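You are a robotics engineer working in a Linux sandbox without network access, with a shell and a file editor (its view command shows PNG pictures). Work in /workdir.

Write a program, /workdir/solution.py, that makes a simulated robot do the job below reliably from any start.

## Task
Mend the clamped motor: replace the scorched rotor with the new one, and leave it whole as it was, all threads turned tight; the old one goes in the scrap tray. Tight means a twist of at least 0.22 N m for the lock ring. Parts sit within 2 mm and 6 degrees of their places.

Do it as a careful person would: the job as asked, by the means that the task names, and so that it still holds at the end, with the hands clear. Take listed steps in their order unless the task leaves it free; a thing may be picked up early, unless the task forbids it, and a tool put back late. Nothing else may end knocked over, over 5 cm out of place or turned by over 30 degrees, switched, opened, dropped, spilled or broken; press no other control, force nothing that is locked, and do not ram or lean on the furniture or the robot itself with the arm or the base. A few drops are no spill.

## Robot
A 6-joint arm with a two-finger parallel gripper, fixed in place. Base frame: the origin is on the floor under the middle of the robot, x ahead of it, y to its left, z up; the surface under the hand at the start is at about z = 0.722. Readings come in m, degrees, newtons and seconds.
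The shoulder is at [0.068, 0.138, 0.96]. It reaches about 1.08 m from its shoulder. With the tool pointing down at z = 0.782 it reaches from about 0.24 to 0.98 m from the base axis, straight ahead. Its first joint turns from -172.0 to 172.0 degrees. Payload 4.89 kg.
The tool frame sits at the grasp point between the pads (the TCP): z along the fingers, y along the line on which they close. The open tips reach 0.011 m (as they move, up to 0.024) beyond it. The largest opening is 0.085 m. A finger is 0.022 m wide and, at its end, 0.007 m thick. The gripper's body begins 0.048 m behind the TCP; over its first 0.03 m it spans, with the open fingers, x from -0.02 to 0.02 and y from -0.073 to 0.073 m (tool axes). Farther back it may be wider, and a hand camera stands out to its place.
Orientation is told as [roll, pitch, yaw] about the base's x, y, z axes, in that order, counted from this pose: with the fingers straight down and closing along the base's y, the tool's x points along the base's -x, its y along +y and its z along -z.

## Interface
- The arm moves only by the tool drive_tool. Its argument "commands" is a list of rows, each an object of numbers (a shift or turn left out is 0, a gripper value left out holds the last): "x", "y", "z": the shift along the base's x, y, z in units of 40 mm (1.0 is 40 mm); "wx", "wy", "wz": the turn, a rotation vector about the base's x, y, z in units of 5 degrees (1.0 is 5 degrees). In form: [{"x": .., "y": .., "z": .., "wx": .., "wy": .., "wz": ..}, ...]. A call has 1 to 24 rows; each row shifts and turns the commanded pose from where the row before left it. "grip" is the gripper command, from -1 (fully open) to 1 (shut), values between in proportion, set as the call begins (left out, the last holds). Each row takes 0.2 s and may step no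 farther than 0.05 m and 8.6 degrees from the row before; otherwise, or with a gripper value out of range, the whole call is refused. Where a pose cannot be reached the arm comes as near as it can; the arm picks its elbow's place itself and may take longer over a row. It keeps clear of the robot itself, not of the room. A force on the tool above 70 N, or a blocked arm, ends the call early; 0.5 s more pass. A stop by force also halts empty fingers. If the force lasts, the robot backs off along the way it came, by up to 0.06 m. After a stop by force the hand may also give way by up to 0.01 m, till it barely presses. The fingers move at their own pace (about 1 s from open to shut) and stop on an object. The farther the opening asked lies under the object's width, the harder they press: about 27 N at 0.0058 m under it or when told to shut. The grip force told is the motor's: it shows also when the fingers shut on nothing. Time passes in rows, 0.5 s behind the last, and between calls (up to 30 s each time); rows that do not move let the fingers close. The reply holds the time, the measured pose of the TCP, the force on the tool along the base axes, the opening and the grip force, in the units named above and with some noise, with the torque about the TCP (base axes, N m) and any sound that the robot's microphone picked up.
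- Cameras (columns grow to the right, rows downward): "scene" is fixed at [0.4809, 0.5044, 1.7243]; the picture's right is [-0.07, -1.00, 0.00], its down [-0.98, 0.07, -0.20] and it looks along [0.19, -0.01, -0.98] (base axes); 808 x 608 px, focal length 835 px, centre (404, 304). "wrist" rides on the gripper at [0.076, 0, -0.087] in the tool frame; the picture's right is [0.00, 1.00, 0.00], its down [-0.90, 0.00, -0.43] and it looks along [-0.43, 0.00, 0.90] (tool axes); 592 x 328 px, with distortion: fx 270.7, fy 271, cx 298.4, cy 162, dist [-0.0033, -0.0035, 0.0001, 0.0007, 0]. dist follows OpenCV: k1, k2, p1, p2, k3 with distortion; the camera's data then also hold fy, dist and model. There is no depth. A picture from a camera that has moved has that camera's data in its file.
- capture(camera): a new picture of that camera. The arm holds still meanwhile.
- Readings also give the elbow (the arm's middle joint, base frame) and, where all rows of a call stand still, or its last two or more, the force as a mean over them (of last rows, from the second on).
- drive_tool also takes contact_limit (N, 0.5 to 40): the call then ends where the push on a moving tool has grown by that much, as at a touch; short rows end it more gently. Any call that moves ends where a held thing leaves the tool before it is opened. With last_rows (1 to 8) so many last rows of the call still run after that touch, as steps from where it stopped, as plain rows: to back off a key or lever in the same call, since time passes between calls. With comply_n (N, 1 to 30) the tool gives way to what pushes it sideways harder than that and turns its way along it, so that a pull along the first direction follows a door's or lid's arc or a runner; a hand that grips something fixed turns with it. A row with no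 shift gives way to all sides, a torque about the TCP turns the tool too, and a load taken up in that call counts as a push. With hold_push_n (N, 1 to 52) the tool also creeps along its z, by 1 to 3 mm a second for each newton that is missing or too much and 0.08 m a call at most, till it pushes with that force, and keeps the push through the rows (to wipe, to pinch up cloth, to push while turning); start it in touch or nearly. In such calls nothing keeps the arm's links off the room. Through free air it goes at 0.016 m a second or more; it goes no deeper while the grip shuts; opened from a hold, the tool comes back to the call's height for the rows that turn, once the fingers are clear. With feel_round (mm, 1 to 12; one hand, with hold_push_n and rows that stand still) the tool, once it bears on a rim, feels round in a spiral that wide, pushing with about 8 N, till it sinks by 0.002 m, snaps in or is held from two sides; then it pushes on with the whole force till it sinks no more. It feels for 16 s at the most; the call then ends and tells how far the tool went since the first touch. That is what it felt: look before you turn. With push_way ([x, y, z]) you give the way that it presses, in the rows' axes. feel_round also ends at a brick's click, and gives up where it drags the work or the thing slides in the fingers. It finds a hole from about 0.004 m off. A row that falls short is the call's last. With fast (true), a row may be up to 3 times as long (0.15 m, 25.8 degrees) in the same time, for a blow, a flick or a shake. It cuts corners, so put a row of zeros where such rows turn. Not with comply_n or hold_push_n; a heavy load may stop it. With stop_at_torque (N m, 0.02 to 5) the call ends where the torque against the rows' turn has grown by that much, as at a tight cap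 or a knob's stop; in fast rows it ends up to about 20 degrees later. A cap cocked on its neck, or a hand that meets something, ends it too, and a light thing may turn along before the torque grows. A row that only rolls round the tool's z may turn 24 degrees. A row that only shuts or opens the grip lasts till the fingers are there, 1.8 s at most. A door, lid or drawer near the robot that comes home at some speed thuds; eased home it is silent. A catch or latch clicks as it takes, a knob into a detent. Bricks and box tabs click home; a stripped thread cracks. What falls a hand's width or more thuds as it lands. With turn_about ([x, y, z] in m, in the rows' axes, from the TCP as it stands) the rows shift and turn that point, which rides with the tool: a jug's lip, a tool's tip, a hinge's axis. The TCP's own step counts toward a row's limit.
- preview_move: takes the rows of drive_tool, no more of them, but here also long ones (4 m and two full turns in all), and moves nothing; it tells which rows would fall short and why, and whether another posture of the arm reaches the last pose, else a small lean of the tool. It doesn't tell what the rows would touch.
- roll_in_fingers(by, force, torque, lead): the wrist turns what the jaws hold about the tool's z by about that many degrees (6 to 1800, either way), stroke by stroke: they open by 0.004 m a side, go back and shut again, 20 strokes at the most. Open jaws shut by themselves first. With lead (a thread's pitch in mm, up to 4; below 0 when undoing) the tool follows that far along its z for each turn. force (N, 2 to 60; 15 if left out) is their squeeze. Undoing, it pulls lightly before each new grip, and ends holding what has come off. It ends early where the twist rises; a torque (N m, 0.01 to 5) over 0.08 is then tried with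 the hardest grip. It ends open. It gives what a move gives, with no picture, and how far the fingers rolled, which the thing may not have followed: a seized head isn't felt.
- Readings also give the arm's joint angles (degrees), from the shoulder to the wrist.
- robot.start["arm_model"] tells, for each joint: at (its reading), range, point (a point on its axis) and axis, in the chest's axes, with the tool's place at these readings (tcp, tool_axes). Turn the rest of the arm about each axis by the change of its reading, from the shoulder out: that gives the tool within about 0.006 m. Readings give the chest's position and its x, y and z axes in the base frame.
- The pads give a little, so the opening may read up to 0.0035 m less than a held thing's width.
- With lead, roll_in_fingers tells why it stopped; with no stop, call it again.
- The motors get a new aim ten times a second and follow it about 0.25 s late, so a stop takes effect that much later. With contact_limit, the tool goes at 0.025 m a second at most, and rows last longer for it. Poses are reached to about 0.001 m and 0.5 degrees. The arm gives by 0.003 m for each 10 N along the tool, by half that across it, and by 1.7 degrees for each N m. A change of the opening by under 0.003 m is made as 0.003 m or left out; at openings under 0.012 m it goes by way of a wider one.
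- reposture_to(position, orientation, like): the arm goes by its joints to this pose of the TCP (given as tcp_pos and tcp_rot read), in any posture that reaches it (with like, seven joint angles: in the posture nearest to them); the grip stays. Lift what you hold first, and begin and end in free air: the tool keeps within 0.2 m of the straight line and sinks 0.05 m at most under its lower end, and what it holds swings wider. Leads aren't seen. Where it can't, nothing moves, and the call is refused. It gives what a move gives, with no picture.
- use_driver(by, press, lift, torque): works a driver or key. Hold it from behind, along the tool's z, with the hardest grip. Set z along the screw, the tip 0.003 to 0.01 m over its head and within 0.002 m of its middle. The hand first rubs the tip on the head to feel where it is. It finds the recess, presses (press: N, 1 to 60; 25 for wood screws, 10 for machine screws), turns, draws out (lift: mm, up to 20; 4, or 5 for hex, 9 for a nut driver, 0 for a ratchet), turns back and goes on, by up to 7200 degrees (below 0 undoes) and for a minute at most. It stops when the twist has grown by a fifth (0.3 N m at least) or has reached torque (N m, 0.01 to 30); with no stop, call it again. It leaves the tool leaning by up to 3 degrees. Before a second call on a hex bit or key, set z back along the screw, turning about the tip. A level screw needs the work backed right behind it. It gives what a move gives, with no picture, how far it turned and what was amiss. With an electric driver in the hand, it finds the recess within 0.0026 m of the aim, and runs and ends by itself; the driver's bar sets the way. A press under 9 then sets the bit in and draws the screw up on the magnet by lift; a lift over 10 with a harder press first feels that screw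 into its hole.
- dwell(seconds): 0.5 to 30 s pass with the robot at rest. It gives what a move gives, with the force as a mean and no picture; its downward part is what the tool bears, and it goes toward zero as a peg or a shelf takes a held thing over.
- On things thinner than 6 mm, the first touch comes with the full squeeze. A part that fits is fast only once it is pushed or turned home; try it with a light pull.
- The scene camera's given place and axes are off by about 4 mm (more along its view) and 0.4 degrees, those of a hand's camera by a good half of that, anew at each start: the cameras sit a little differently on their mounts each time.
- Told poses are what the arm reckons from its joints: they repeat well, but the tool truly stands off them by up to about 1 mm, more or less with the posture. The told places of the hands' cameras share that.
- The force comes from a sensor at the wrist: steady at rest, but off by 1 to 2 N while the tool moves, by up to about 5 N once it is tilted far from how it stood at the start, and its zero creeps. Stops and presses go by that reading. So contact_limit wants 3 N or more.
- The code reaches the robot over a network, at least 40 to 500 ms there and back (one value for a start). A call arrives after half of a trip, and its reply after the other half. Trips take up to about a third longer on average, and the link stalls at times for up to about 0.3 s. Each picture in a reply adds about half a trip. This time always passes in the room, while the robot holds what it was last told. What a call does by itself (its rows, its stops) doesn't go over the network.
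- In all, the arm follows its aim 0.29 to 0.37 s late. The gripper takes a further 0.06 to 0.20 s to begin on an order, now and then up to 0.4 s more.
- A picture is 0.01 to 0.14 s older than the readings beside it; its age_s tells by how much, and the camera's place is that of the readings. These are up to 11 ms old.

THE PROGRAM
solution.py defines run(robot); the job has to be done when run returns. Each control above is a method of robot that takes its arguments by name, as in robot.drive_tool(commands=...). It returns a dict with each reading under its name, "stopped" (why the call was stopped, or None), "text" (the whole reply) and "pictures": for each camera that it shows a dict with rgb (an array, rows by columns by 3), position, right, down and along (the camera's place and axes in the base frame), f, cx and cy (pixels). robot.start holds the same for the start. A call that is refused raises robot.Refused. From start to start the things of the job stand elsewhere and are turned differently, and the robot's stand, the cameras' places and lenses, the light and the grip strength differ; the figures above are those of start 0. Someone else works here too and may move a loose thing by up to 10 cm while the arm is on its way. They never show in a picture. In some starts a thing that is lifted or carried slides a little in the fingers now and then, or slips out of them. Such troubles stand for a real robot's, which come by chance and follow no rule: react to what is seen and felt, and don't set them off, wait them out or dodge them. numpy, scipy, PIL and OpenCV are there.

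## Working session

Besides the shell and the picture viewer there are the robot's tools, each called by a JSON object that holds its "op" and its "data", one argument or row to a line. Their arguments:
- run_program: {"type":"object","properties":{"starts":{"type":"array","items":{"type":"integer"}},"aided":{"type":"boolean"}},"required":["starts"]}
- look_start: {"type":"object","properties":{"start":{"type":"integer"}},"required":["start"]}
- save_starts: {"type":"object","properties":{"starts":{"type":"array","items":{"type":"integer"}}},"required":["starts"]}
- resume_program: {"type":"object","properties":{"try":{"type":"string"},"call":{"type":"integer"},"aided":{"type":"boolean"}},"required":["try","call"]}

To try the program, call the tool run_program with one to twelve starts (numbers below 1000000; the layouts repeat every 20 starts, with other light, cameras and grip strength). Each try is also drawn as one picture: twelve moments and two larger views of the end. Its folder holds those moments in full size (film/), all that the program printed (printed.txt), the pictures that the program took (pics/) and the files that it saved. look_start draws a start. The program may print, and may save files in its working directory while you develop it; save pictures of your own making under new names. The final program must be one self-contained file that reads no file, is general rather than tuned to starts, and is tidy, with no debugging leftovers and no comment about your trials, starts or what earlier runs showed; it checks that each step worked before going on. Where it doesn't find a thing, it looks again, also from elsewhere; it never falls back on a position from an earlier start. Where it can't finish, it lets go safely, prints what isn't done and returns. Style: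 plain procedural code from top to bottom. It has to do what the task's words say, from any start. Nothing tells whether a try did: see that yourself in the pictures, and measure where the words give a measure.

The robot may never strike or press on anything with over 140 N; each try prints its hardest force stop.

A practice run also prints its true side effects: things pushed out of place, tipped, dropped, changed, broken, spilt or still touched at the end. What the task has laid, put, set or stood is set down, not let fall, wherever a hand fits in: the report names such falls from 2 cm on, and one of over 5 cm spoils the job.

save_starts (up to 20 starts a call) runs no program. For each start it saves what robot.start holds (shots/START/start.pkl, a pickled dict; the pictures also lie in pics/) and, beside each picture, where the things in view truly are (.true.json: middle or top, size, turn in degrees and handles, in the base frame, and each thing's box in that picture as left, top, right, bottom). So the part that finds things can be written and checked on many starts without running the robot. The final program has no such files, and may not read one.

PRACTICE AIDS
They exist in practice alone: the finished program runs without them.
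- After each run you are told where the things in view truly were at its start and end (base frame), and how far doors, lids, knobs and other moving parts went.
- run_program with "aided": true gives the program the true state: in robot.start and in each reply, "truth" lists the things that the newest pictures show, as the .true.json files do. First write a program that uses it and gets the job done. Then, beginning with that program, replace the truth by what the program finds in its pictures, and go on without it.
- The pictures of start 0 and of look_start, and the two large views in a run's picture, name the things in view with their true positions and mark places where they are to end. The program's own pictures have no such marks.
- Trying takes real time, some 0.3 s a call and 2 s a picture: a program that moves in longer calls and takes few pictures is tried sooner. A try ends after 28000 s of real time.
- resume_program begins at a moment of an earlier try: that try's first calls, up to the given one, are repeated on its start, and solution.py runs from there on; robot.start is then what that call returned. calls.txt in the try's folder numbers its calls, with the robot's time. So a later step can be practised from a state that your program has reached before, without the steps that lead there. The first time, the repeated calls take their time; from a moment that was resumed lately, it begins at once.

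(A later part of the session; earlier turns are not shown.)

```bash
cd /workdir && cat dev/build.sh && cat src/a_vision.py
```

```text
#!/bin/sh
cd /workdir && cat src/a_vision.py src/b_motion.py src/c_job.py "$@" > solution.py && python3 -c "import ast;ast.parse(open('solution.py').read())" && wc -l solution.py
"""Mend the clamped motor.

The lock ring, end bell, sensor ring and spacer are taken off and parked on the table, the
scorched rotor is laid in the scrap tray, the new rotor goes in, the parts go back in reverse
order and the ring is turned tight.  Things are found by their colour and measured by fitting
their outlines to the pictures.  Lengths are in m and angles in degrees, unless noted.
"""
from itertools import chain

import cv2
import numpy as np
from scipy.optimize import least_squares
from scipy.spatial.transform import Rotation

TABLE = 0.722
UP = np.array([0.0, 0.0, 1.0])
UPRIGHT = np.eye(3)

# Shapes, in mm about the thing's own axis and middle (a rotor's middle is its brass collar).
#   solids: (inner radius, outer radius, bottom, top)     rims: (radius, height) of round edges
#   paint: (colour, radius, height)                       blob: (colour, radius) as seen from afar
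ROTOR = dict(
    solids=[(0, 2.5, 6, 32.5), (0, 7.9, -6, 6), (0, 9.8, -56, -6)],
    rims=[(7.8, 6), (2.5, 32.2), (9.3, -5.6), (2.5, 6.8), (9.7, -55.6)],
    blob=("brass", 9))
SHAPES = {
    "motor": dict(
        solids=[(0, 3.3, 0, 13), (0, 18.5, -24, 0), (0, 25.7, -32, -17), (0, 21, -60, -32)],
        rims=[(7.9, 0.2), (18.4, -1.1), (25.2, -16.9), (25.7, -31.8)],
        paint=[("orange", 22.5, -17), ("pale", 6, 0), ("black", 13, 0)], blob=("orange", 26)),
    "lock ring": dict(
        solids=[(21.3, 25.7, -7.5, 7.5), (19, 25.7, 5, 7.5)],
        rims=[(25.2, 7.1), (19.1, 7.3), (25.7, -7.2), (21.3, -7.4)],
        paint=[("orange", 22.3, 7.5), ("orange", 25.7, 1), ("orange", 23.5, -7.5)],
        blob=("orange", 26)),
    "end bell": dict(
        solids=[(3.5, 18.5, -12, 12), (3.5, 20.9, -12, -9)],
        rims=[(8, 12.2), (18.3, 10.8), (20.5, -11.5), (4, 12.2), (20.8, -9.2)],
        paint=[("black", 13, 12), ("pale", 6, 12), ("black", 18.5, 2), ("black", 19.5, -12)],
        blob=("black", 21)),
    "sensor ring": dict(
        solids=[(8.3, 15.7, -4.5, 4.5)],
        rims=[(15.6, 4), (8.5, 4), (15.4, -4.1), (8.6, -3.7)],
        paint=[("green", 9.8, 4.5), ("green", 15.7, 1), ("green", 12.5, -4.5)], blob=("green", 16)),
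    "spacer": dict(
        solids=[(2.6, 6.8, -4, 4)],
        rims=[(6.8, 4), (2.55, 3.7), (6.7, -3.9), (2.55, -3.9)],
        paint=[("cream", 4.8, 4), ("cream", 6.8, 0), ("cream", 4.8, -4)], blob=("cream", 8)),
    "old rotor": dict(ROTOR, paint=[("brass", 5.5, 6), ("brass", 7.9, 2), ("brown", 9.8, -20),
                                    ("brown", 9.8, -45)]),
    "new rotor": dict(ROTOR, paint=[("brass", 5.5, 6), ("brass", 7.9, 2), ("steel", 9.8, -20),
                                    ("steel", 9.8, -45)]),
    "rotor top": dict(
        solids=[(0, 2.5, 6, 32.5), (0, 7.9, -2, 6)], rims=[(7.8, 6), (2.5, 32.2), (2.5, 6.8)],
        paint=[("brass", 5.5, 6)], blob=("brass", 9)),
    "tray": dict(box=(69.5, 44.5, 12), blob=("red", 55)),
}

# The loose parts, in m.  width: across the pads; foot: from the middle down to the lower end;
# radius: height of the middle when it lies on its side; depth: how far the fingertips reach past
# the middle; seat: height of the middle over the table when it is in the motor; play: how far
# above its seat it may come to rest while it is still held.
PARTS = {
    "lock ring": dict(width=0.052, foot=0.0075, radius=0.0257, depth=0.006, seat=0.0772, play=0.010),
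    "end bell": dict(width=0.037, foot=0.012, radius=0.020, depth=0.005, seat=0.090, play=0.005),
    "sensor ring": dict(width=0.0316, foot=0.0045, radius=0.0157, depth=0.0027, seat=0.0825, play=0.005),
    "spacer": dict(width=0.014, foot=0.004, radius=0.0068, depth=0.002, seat=0.092, play=0.005),
    "old rotor": dict(width=0.016, foot=0.0715, radius=0.0098, depth=0.002, seat=0.0815, play=0.012),
    "new rotor": dict(width=0.016, foot=0.0715, radius=0.0098, depth=0.002, seat=0.0815, play=0.012),
}
BELL_TOP = 0.102                # heights over the table
SHAFT_TOP = 0.114
STAND_SEAT = 0.0755
ROTOR_MIDDLE = 0.0195           # from a rotor's collar to the middle of its length

# Ranges of hue, saturation and brightness, with the table taken as white.
COLOURS = {
    "red": (-15, 11, 0.5, 1, 0.15, 9), "orange": (14, 33, 0.55, 1, 0.2, 9),
    "brass": (33, 52, 0.5, 1, 0.2, 9), "green": (105, 170, 0.22, 1, 0.1, 9),
    "cream": (25, 80, 0.04, 0.25, 0.35, 9), "pale": (-60, 300, 0, 0.25, 0.3, 9),
    "black": (-60, 300, 0, 0.45, 0, 0.22), "brown": (5, 45, 0.25, 0.8, 0.07, 0.45),
    "steel": (-60, 300, 0, 0.2, 0.25, 0.82), "bare": (-60, 300, 0, 0.12, 0.6, 9),
}


# ---------------------------------------------------------------- seeing

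def make_view(picture):
    """A picture made ready for measuring: its camera, its slopes and its colour masks."""
    lens = np.array([[picture["f"], 0, picture["cx"]],
                     [0, picture.get("fy", picture["f"]), picture["cy"]], [0, 0, 1.0]])
    rgb = np.asarray(picture["rgb"], np.float32)
    if picture.get("dist") is not None:
        maps = cv2.initUndistortRectifyMap(lens, np.array(picture["dist"], float), None, lens,
                                           rgb.shape[1::-1], cv2.CV_32FC1)
        rgb = cv2.remap(rgb, *maps, cv2.INTER_LINEAR, borderMode=cv2.BORDER_REPLICATE)
    smooth = cv2.GaussianBlur(np.sqrt(rgb + 10), (0, 0), 0.7)
    slopes = np.dstack([np.gradient(smooth, axis=1), np.gradient(smooth, axis=0)])
    grey = rgb[::4, ::4].reshape(-1, 3)
    grey = grey[grey.min(1) >= 0.7 * grey.max(1)]
    white = np.median(grey[grey.sum(1) >= np.percentile(grey.sum(1), 40)], axis=0)
    hue, sat, value = cv2.split(cv2.cvtColor(cv2.GaussianBlur(rgb, (0, 0), 0.8) / white,
                                             cv2.COLOR_RGB2HSV))
    hue = (hue + 60) % 360 - 60
    masks = {name: ((hue >= h0) & (hue <= h1) & (sat >= s0) & (sat <= s1)
                    & (value >= v0) & (value <= v1)).astype(np.float32)
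             for name, (h0, h1, s0, s1, v0, v1) in COLOURS.items()}
    return dict(lens=lens, slopes=slopes, masks=masks, eye=np.array(picture["position"], float),
                axes=np.array([picture["right"], picture["down"], picture["along"]], float))


def remounted(view, mount):
    """The view with its camera shifted by mount[:3] and turned by mount[3:], in its own axes."""
    return dict(view, eye=view["eye"] + mount[:3] @ view["axes"],
                axes=Rotation.from_rotvec(mount[3:], degrees=True).as_matrix() @ view["axes"])


def project(view, points):
    seen = (points - view["eye"]) @ (view["lens"] @ view["axes"]).T
    return seen[..., :2] / np.maximum(seen[..., 2:], 1e-3)


def sample(image, pixels):
    return cv2.remap(image, pixels.astype(np.float32), None, cv2.INTER_LINEAR)


def circle(radius, height):
    angles = np.linspace(0, 2 * np.pi, 4 * int(np.clip(radius, 6, 16)), endpoint=False)
    return np.column_stack([radius * np.cos(angles), radius * np.sin(angles), height + 0 * angles])


def unhidden(points, solids, eye):
    """Which of a shape's points are not covered by the shape itself."""
    rays = (eye - points) / np.linalg.norm(eye - points, axis=1, keepdims=True)
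    path = points[:, None] + rays[:, None] * np.geomspace(1.2, 120, 60)[:, None]
    radius, height = np.hypot(path[..., 0], path[..., 1]), path[..., 2]
    free = np.ones(len(points), bool)
    for inner, outer, low, high in solids:
        free &= ~((radius > (inner + 0.6 if inner else -1)) & (radius < outer - 0.6)
                  & (height > low + 0.5) & (height < high - 0.5)).any(1)
    return free


def outline(shape, eye):
    """Edge points (in runs of four) and coloured points of a shape as seen from eye."""
    if "box" in shape:
        x, y, z = shape["box"]
        edges, inside = [], []
        for side in np.array([[x, 0, 0], [-x, 0, 0], [0, y, 0], [0, -y, 0]]):
            span = np.array([x - 8, y - 8, 0]) * (side == 0)
            line = side + np.linspace(-span, span, 24)
            edges += [line + z * UP] + [line - z * UP] * int(eye @ side > side @ side)
            inside.append(line * 0.9 + z * UP)
        return np.vstack(edges) / 1000, [("red", np.vstack(inside) / 1000)]
    edges = [circle(*rim) for rim in shape["rims"]]
    for _, outer, low, high in shape["solids"]:
        if high - low > 7 and np.hypot(*eye[:2]) > 2 * outer:
            for side in (-1, 1):
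                angle = np.arctan2(eye[1], eye[0]) + side * np.arccos(outer / np.hypot(*eye[:2]))
                foot = outer * np.array([np.cos(angle), np.sin(angle), 0])
                edges.append(np.linspace(foot + (low + 1) * UP, foot + (high - 1) * UP,
                                         4 * int(1 + (high - low) / 16)))
    edges = np.vstack(edges)
    edges = edges[np.repeat(unhidden(edges, shape["solids"], eye).reshape(-1, 4).all(1), 4)]
    paint = [(colour, circle(radius, height)) for colour, radius, height in shape["paint"]]
    paint = [(colour, ring[unhidden(ring, shape["solids"], eye)] / 1000) for colour, ring in paint]
    return edges / 1000, [(colour, ring) for colour, ring in paint if len(ring)]


def likeness(view, name, centres, turns):
    """For each pose of a thing, how strong its edges are and what share has its colours."""
    edges, paint = outline(SHAPES[name], 1000 * (view["eye"] - centres[0]) @ turns[0])
    if "jaws" in view:
        by_pads = (abs(edges @ turns[0].T @ view["jaws"]) > 0.8) & (edges[:, 2] > -0.02)
        edges = edges[np.repeat(by_pads.reshape(-1, 4).sum(1) < 2, 4)]
    pixels = project(view, centres[:, None] + edges @ turns.transpose(0, 2, 1))
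    slope = sample(view["slopes"], pixels).reshape(len(centres), -1, 4, 6).mean(2)
    along = pixels[:, 3::4] - pixels[:, ::4]
    along /= np.linalg.norm(along, axis=2, keepdims=True) + 1e-9
    across = slope[..., :3] * along[..., 1:] - slope[..., 3:] * along[..., :1]
    hits = [sample(view["masks"][colour],
                   project(view, centres[:, None] + ring @ turns.transpose(0, 2, 1)))
            for colour, ring in paint]
    return np.log1p(np.linalg.norm(across, axis=2) / 0.3).mean(1), np.hstack(hits).mean(1)


def fit(views, name, centre, turn=UPRIGHT, shifts=(), swings=()):
    """The pose that suits the views best, within the given shifts and rotation vectors."""
    freedom = np.array([[*shift, 0, 0, 0] for shift in shifts]
                       + [[0, 0, 0, *swing] for swing in swings])
    random = np.random.default_rng(0)
    best = np.zeros((1, len(freedom)))
    for spread, count, keep in ((1, 300 * len(freedom) ** 2, 30), (0.25, 600, 12), (0.1, 400, 5),
                                (0.04, 300, 2), (0.015, 200, 1)):
        tries = best[random.integers(len(best), size=count)]
        tries = np.vstack([best, tries + random.uniform(-spread, spread, tries.shape)])
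        steps = tries @ freedom
        centres = centre + steps[:, :3]
        turns = Rotation.from_rotvec(steps[:, 3:], degrees=True).as_matrix() @ turn
        edge, colour = np.mean([likeness(view, name, centres, turns) for view in views], axis=0)
        order = np.argsort(-edge - colour)[:keep]
        best = tries[order]
    i = order[0]
    return dict(centre=centres[i], turn=turns[i], edge=edge[i], colour=colour[i],
                score=edge[i] + colour[i])


def level(reach):
    return [[reach, 0, 0], [0, reach, 0]]


def turned(yaw, tilt=0):
    """Axes that are tilted toward +x and then turned about the vertical."""
    return Rotation.from_euler("yz", [tilt, yaw], degrees=True).as_matrix()


def yaw_and_tilt(pose):
    x, y, z = pose["turn"][:, 2]
    return np.degrees(np.arctan2(y, x)), np.degrees(np.arctan2(np.hypot(x, y), z))


def apart(a, b):
    return np.hypot(a[0] - b[0], a[1] - b[1])


def blobs(view, name, height):
    """Places at this height that show a patch of the thing's colour and size, likeliest first."""
    colour, radius = SHAPES[name]["blob"]
    x, y = np.meshgrid(np.arange(0.2, 1.1, 0.002), np.arange(-0.4, 0.9, 0.002))
    plane = np.dstack([x, y, np.full_like(x, height)])
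    mask = sample(view["masks"][colour], project(view, plane))
    contrast = (cv2.GaussianBlur(mask, (0, 0), radius * 0.45)
                - cv2.GaussianBlur(mask, (0, 0), radius * 0.9))
    peaks = (contrast > 0.04) & (contrast == cv2.dilate(contrast, np.ones((radius, radius))))
    return plane[peaks][np.argsort(-contrast[peaks])]
```

```bash
cd /workdir && cat src/b_motion.py
```

```text
# ---------------------------------------------------------------- moving

# A hand pose is (place of the TCP, yaw, pitch).  The pads always close along a level line; a
# positive pitch leans the hand so that its camera comes up.
DOWN = np.diag([-1.0, 1.0, -1.0])
OPEN = 0.085
job = {}


def hand_turn(yaw, pitch):
    return turned(yaw, pitch) @ DOWN


def tcp():
    return np.array(job["reply"]["tcp_pos"], float)


def tool_turn():
    return Rotation.from_euler("xyz", job["reply"]["tcp_rot"], degrees=True).as_matrix() @ DOWN


def gap():
    return job["reply"]["finger_gap"]


def finger_reach(opening):
    """How far the fingertips stand out beyond the TCP."""
    return np.interp(opening, [0.014, 0.032, 0.042, 0.052, 0.06, 0.07, 0.085],
                     [0.024, 0.0232, 0.022, 0.0204, 0.0188, 0.016, 0.0106])


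def aim_from_readings():
    """Takes the measured pose as the commanded one."""
    turn, joints = tool_turn(), job["reply"]["joint angles"]
    wound = joints[0] - joints[-1]
    yaw = wound + (np.degrees(np.arctan2(-turn[0, 1], turn[1, 1])) - wound + 180) % 360 - 180
    x, _, z = turned(yaw).T @ turn[:, 2]
    job.update(aim=(tcp(), yaw, np.degrees(np.arctan2(-x, -z))), aim_turn=turn)


def rows_through(poses, step, swing=7):
    rows, (place, yaw, pitch), turn = [], job["aim"], job["aim_turn"]
    for goal, goal_yaw, goal_pitch in poses:
        askew = Rotation.from_matrix(turn @ hand_turn(yaw, pitch).T).as_rotvec(degrees=True)
        angle = np.hypot(goal_yaw - yaw, goal_pitch - pitch) + np.linalg.norm(askew)
        count = int(np.ceil(max(np.linalg.norm(goal - place) / step, angle / swing, 1)))
        for share in np.arange(1, count + 1) / count:
            after = (Rotation.from_rotvec(askew * (1 - share), degrees=True).as_matrix()
                     @ hand_turn(yaw + share * (goal_yaw - yaw), pitch + share * (goal_pitch - pitch)))
            spin = Rotation.from_matrix(after @ turn.T).as_rotvec(degrees=True)
            rows.append(dict(zip(("x", "y", "z", "wx", "wy", "wz"),
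                                 map(float, [*(goal - place) / count / 0.04, *spin / 5]))))
            turn = after
        place, yaw, pitch = goal, goal_yaw, goal_pitch
    return rows


def set_gap(opening):
    job["reply"] = job["robot"].drive_tool(commands=[{}], grip=float(max(-1, 1 - 2 * opening / OPEN)))


def check_still_held():
    held = job["held"]
    if held and (gap() < held["gap"] - 0.004 or "left the tool" in str(job["reply"]["stopped"])):
        set_gap(0)
        aim_from_readings()
        job["places"][held["name"]] = dict(centre=tcp(), turn=UPRIGHT, lost=True)
        job["held"] = dict(held, gap=gap()) if gap() > 0.003 else None
        raise RuntimeError(f"the {held['name']} slipped")


def move(*poses, step=0.035, touch=None):
    """Goes through the hand poses.  With touch (N), tells whether something was met on the way."""
    rows = rows_through(poses, step)
    options = {"contact_limit": touch} if touch else {}
    for first in range(0, len(rows), 24):
        job["reply"] = job["robot"].drive_tool(commands=rows[first:first + 24], **options)
        if job["reply"]["stopped"]:
            break
    stopped = job["reply"]["stopped"]
    place, yaw, pitch = poses[-1]
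    turn = hand_turn(yaw, pitch)
    short = (np.linalg.norm(tcp() - place) > 0.004
             or Rotation.from_matrix(turn @ tool_turn().T).magnitude() > np.radians(2))
    if stopped or short:
        aim_from_readings()
    else:
        job.update(aim=(place + 0.4 * (tcp() - place), yaw, pitch), aim_turn=turn)
    check_still_held()
    if touch and "force" in str(stopped):
        return True
    if stopped or np.linalg.norm(tcp() - place) > 0.012:
        raise RuntimeError(f"the arm did not get there ({stopped})")
    if short:
        job["reply"] = job["robot"].drive_tool(commands=rows_through(poses[-1:], step))
        aim_from_readings()
        check_still_held()
    return False


def feel_to(place, yaw, pitch, touch=4):
    """Goes slowly until it touches something; tells whether it did."""
    return move((place, yaw, pitch), touch=touch,
                step=max(0.003, np.linalg.norm(place - job["aim"][0]) / 23))


def rise(height, step=0.035):
    place, yaw, pitch = job["aim"]
    move((place + height * UP, yaw, pitch), step=step)


def route(place, yaw, pitch):
    """Up, across above everything on the table, and down."""
    here, here_yaw, here_pitch = job["aim"]
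    if apart(here, place) < 0.006 and abs(yaw - here_yaw) + abs(pitch - here_pitch) < 10:
        return [(place, yaw, pitch)]
    cruise = TABLE + (0.215 if job["held"] and "rotor" in job["held"]["name"] else 0.165)
    poses = [(np.array([*here[:2], cruise]), here_yaw, here_pitch)] * int(here[2] < cruise - 0.005)
    poses += [(np.array([*place[:2], max(cruise, place[2])]), yaw, pitch)]
    return poses + [(place, yaw, pitch)] * int(place[2] < cruise)


def travel(place, yaw=0, pitch=0):
    move(*route(place, yaw, pitch))


def reachable(place, yaw, pitch):
    rows = rows_through(route(place, yaw, pitch), step=0.15, swing=25)
    return "every row" in job["robot"].preview_move(commands=rows[:24])["text"]


def roll(by, force, lead, **limit):
    job["reply"] = job["robot"].roll_in_fingers(by=by, force=force, lead=lead, **limit)
    aim_from_readings()
    return str(job["reply"]["stopped"] or "")


def look(camera="wrist"):
    view = make_view(job["robot"].capture(camera=camera)["pictures"][camera])
    return remounted(view, job["mount"]) if camera == "wrist" else view


# ---------------------------------------------------------------- keeping clear

def obstacles(*but):
    """The known things as upright cylinders: x, y, radius, top."""
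    x, y, _ = job["motor"]
    things = [(x, y, 0.027, SHAFT_TOP), (x, y, 0.045, 0.04), (x, y, 0.062, 0.008),
              (*job["stand"][:2], 0.015, 0.04), (*job["stand"][:2], 0.034, 0.006)]
    for name, pose in job["places"].items():
        if name in but or pose.get("lost"):
            continue
        if name == "tray":
            rim = [(u, v, 0) for u in np.linspace(-0.067, 0.067, 13) for v in (-0.042, 0.042)]
            rim += [(u, v, 0) for u in (-0.067, 0.067) for v in np.linspace(-0.03, 0.03, 7)]
            things += [(*(pose["centre"] + pose["turn"] @ point)[:2], 0.004, 0.024) for point in rim]
            continue
        part = PARTS[name]
        for along in np.linspace(-0.06, 0.024, 6) if "rotor" in name else [0]:
            x, y, z = pose["centre"] + along * pose["turn"][:, 2]
            things.append((x, y, part["radius"], z - TABLE + min(part["foot"], 0.012)))
    return np.array(things) + [0, 0, 0, TABLE]


def clearance(place, yaw, pitch, opening, things):
    """The least distance between the hand, taken as a set of balls, and the things."""
    half, tip = opening / 2, finger_reach(opening)
    balls = [(0, 0, -0.08, 0.035), (0, 0, -0.13, 0.045), (0, 0, -0.19, 0.05), (0.076, 0, -0.095, 0.03)]
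    for side in (-1, 1):
        balls += [(x, side * (half + 0.004), tip - 0.004, 0.004) for x in (-0.007, 0, 0.007)]
        balls += [(0, side * (half + 0.009), 0, 0.012), (0, side * (half + 0.02), -0.03, 0.016),
                  (0, side * 0.052, -0.065, 0.022)]
    balls = np.array(balls)
    centres = (place + balls[:, :3] @ hand_turn(yaw, pitch).T)[:, None]
    beside = np.linalg.norm(centres[..., :2] - things[:, :2], axis=2) - things[:, 2]
    above = centres[..., 2] - things[:, 3]
    return (np.hypot(beside.clip(0), above.clip(0)) - balls[:, 3:]).min()


def roomiest(name, poses, need=-1, but=()):
    """Of hand poses in the order of preference, the one that has room and is in reach, or None."""
    things = obstacles(name, *but)
    room = np.array([min(clearance(*pose, PARTS[name]["width"] + 0.014, things), 0.008)
                     for pose in poses])
    for i in np.argsort(-room, kind="stable")[:40]:
        if room[i] > need and reachable(*poses[i]):
            return poses[i]
    return None


def free_spots(name, margin=0):
    """Bare places on the table on the near side of the motor, the nearest first."""
    x, y = np.meshgrid(np.arange(-0.3, -0.1, 0.0125), np.arange(-0.25, 0.251, 0.0125))
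    spots = np.column_stack([x.ravel(), y.ravel(), 0 * x.ravel()]) + job["motor"]
    around = np.vstack([circle(radius, 0) for radius in (6, 20, 35, 50)]) / 1000
    bare = sample(job["survey"]["masks"]["bare"], project(job["survey"], spots[:, None] + around))
    things = obstacles(name)
    room = (np.linalg.norm(spots[:, None, :2] - things[:, :2], axis=2) - things[:, 2]).min(1)
    spots = spots[(bare.min(1) > 0.5) & (room > PARTS[name]["radius"] + 0.03 + margin)]
    return spots[np.argsort([apart(spot, job["motor"]) for spot in spots])]


# ---------------------------------------------------------------- finding things

def outlooks(around):
    """Views of the table: from the fixed camera, then from the hand at one place after another."""
    yield look("scene")
    for x, y in ((-0.05, 0), (-0.22, 0), (-0.15, 0.2), (0.03, 0.17), (0.08, -0.03), (0.03, -0.2),
                 (-0.18, -0.2)):
        place = np.array([around[0] + x, around[1] + y, TABLE + 0.31])
        if reachable(place, 0, 0):
            travel(place)
            yield look()
            yield look("scene")


def on_the_bench(spot):
    """Whether a place is on the open table, short of the leaflet behind the motor."""
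    return spot[0] < job["motor"][0] + 0.14 and apart(spot, job["motor"]) < 0.55


def find(name, height, around, edge):
    """Finds something that stands level at a known height."""
    for view in outlooks(around):
        poses = [fit([view], name, np.array([*spot[:2], height]), turned(yaw), level(0.02),
                     [25 * UP] * (name == "tray"))
                 for spot in blobs(view, name, height)[:6]
                 if name != "rotor top" or (on_the_bench(spot) and apart(spot, around) > 0.05)
                 for yaw in ((0, 45, 90, 135) if name == "tray" else (0,))]
        poses = [pose for pose in poses if pose["colour"] > 0.8 and pose["edge"] > edge]
        if poses:
            return max(poses, key=lambda pose: pose["score"])
    raise RuntimeError(f"the {name} was not found")


def resting_poses(name):
    """The ways a part can lie: its axes and the height of its middle."""
    part = PARTS[name]
    sides = [(turned(yaw, 90), part["radius"]) for yaw in range(0, 360, 30)]
    return sides + [(turned(0, tilt), part["foot"]) for tilt in (0, 180) if "rotor" not in name]


def inspect(name, guess):
    """Measures a part in any attitude from two sides; None if it is not there."""
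    things = obstacles(name)
    place = np.array([*guess[:2], guess[2] + 0.11])
    if min(clearance(place, yaw, 0, OPEN, things) for yaw in (0, 45, 90)) < 0.015:
        place[2] = max(place[2], TABLE + 0.165)
    views, across, anchors = [], [], []
    for yaw in (0, 90):
        if not reachable(place, yaw, 0):
            return None
        travel(place, yaw)
        view = look()
        spots = [spot for spot in blobs(view, name, guess[2]) if apart(spot, guess) < 0.04]
        if not spots:
            return None
        ray = (spots[0] - view["eye"]) / np.linalg.norm(spots[0] - view["eye"])
        views.append(view)
        across.append(np.eye(3) - np.outer(ray, ray))
        anchors.append(across[-1] @ view["eye"])
    centre = np.linalg.solve(sum(across), sum(anchors))
    shape = name
    turns = [turn for turn, _ in resting_poses(name)]
    if "rotor" not in name:
        turns += [turned(yaw, tilt) for tilt in (40, 140) for yaw in range(0, 360, 60)]
    elif centre[2] > TABLE + 0.06:
        shape, turns = "rotor top", [UPRIGHT]
    poses = [fit(views, shape, centre, turn, 0.007 * np.eye(3), 20 * turn.T[:2]) for turn in turns]
    poses = sorted(poses, key=lambda pose: -pose["score"])[:3]
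    pose = max((fit(views, shape, pose["centre"], pose["turn"], 0.003 * np.eye(3), 8 * pose["turn"].T[:2])
                for pose in poses), key=lambda pose: pose["score"])
    if name == "spacer" and pose["turn"][2, 2] < 0:
        pose["turn"] = pose["turn"] @ DOWN
    return pose if pose["edge"] > 1.05 and pose["colour"] > 0.55 else None


def search(name):
    """Looks for a part that is not where it was left."""
    last = job["places"][name]["centre"]
    job["places"][name]["lost"] = True
    set_gap(OPEN)
    for holder in (job["motor"], job["stand"]):
        pose = apart(last, holder) < 0.05 and inspect(name, holder + PARTS[name]["seat"] * UP)
        if pose:
            return pose
    travel(np.array([min(last[0], job["motor"][0]) - 0.02, last[1], TABLE + 0.24]))
    tried = [pose["centre"] for other, pose in job["places"].items()
             if other != "tray" and not pose.get("lost")]
    for view in chain([look()], outlooks(job["motor"])):
        spots = [spot for spot in blobs(view, name, TABLE + 0.01) if on_the_bench(spot)
                 and all(apart(spot, other) > 0.012 for other in tried)]
        poses = [max((fit([view], name, np.array([*spot[:2], TABLE + height]), turn, level(0.012))
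                      for turn, height in resting_poses(name)), key=lambda pose: pose["score"])
                 for spot in spots[:8]]
        for guess in sorted(poses, key=lambda pose: -pose["score"])[:3]:
            if guess["edge"] > 0.8 and guess["colour"] > 0.5:
                pose = inspect(name, guess["centre"])
                if pose:
                    return pose
                tried.append(guess["centre"])
    raise RuntimeError(f"the {name} was not found")


def grip_pose(name, centre, yaw, pitch=0, pad=None):
    """The hand pose that has the point centre at pad: (across the pad, in from its tip)."""
    across, depth = pad or (0, PARTS[name]["depth"])
    inside = [across, 0, finger_reach(PARTS[name]["width"]) - depth]
    return centre - hand_turn(yaw, pitch) @ inside, yaw, pitch


def grip_from_above(name, centre):
    yaws = sorted(range(-120, 121, 15), key=abs)
    return roomiest(name, [grip_pose(name, centre, yaw) for yaw in yaws])


def seat_of(name):
    return job["motor"] + PARTS[name]["seat"] * UP


def seated(name, pose):
    return np.linalg.norm(pose["centre"] - seat_of(name)) < 0.0025


def confirm(name, pose):
    """Hovers over a part that should stand upright here and measures it; None if it is not there."""
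    in_motor = apart(pose["centre"], job["motor"]) < 0.005
    grip = grip_pose(name, pose["centre"], 0) if in_motor else grip_from_above(name, pose["centre"])
    if grip is None:
        raise RuntimeError(f"the {name} is out of reach")
    if abs(gap() - PARTS[name]["width"] - 0.014) > 0.003:
        set_gap(PARTS[name]["width"] + 0.014)
    travel(grip[0] + 0.035 * UP, grip[1])
    found = fit([look()], "rotor top" if "rotor" in name else name, pose["centre"],
                shifts=level(0.006 if in_motor else 0.012))
    if found["edge"] < (1.0 if in_motor else 1.25) or found["colour"] < (0.45 if in_motor else 0.6):
        return None
    if in_motor:
        return pose if apart(found["centre"], job["motor"]) < 0.0022 else None
    return found


def locate(name):
    """The pose of a part, freshly seen."""
    pose = job["places"][name]
    found = not pose.get("lost") and yaw_and_tilt(pose)[1] < 1 and confirm(name, pose)
    if not found:
        found = search(name)
        rests = [TABLE + PARTS[name]["foot"], TABLE + STAND_SEAT]
        if apart(found["centre"], job["motor"]) < 0.005:
            rests = [TABLE + PARTS[name]["seat"]]
        for height in rests:
            if abs(found["centre"][2] - height) < 0.004 and yaw_and_tilt(found)[1] < 15:
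                level_pose = dict(centre=np.array([*found["centre"][:2], height]), turn=UPRIGHT)
                found = confirm(name, level_pose) or found
    job["places"][name] = found
    return found
```

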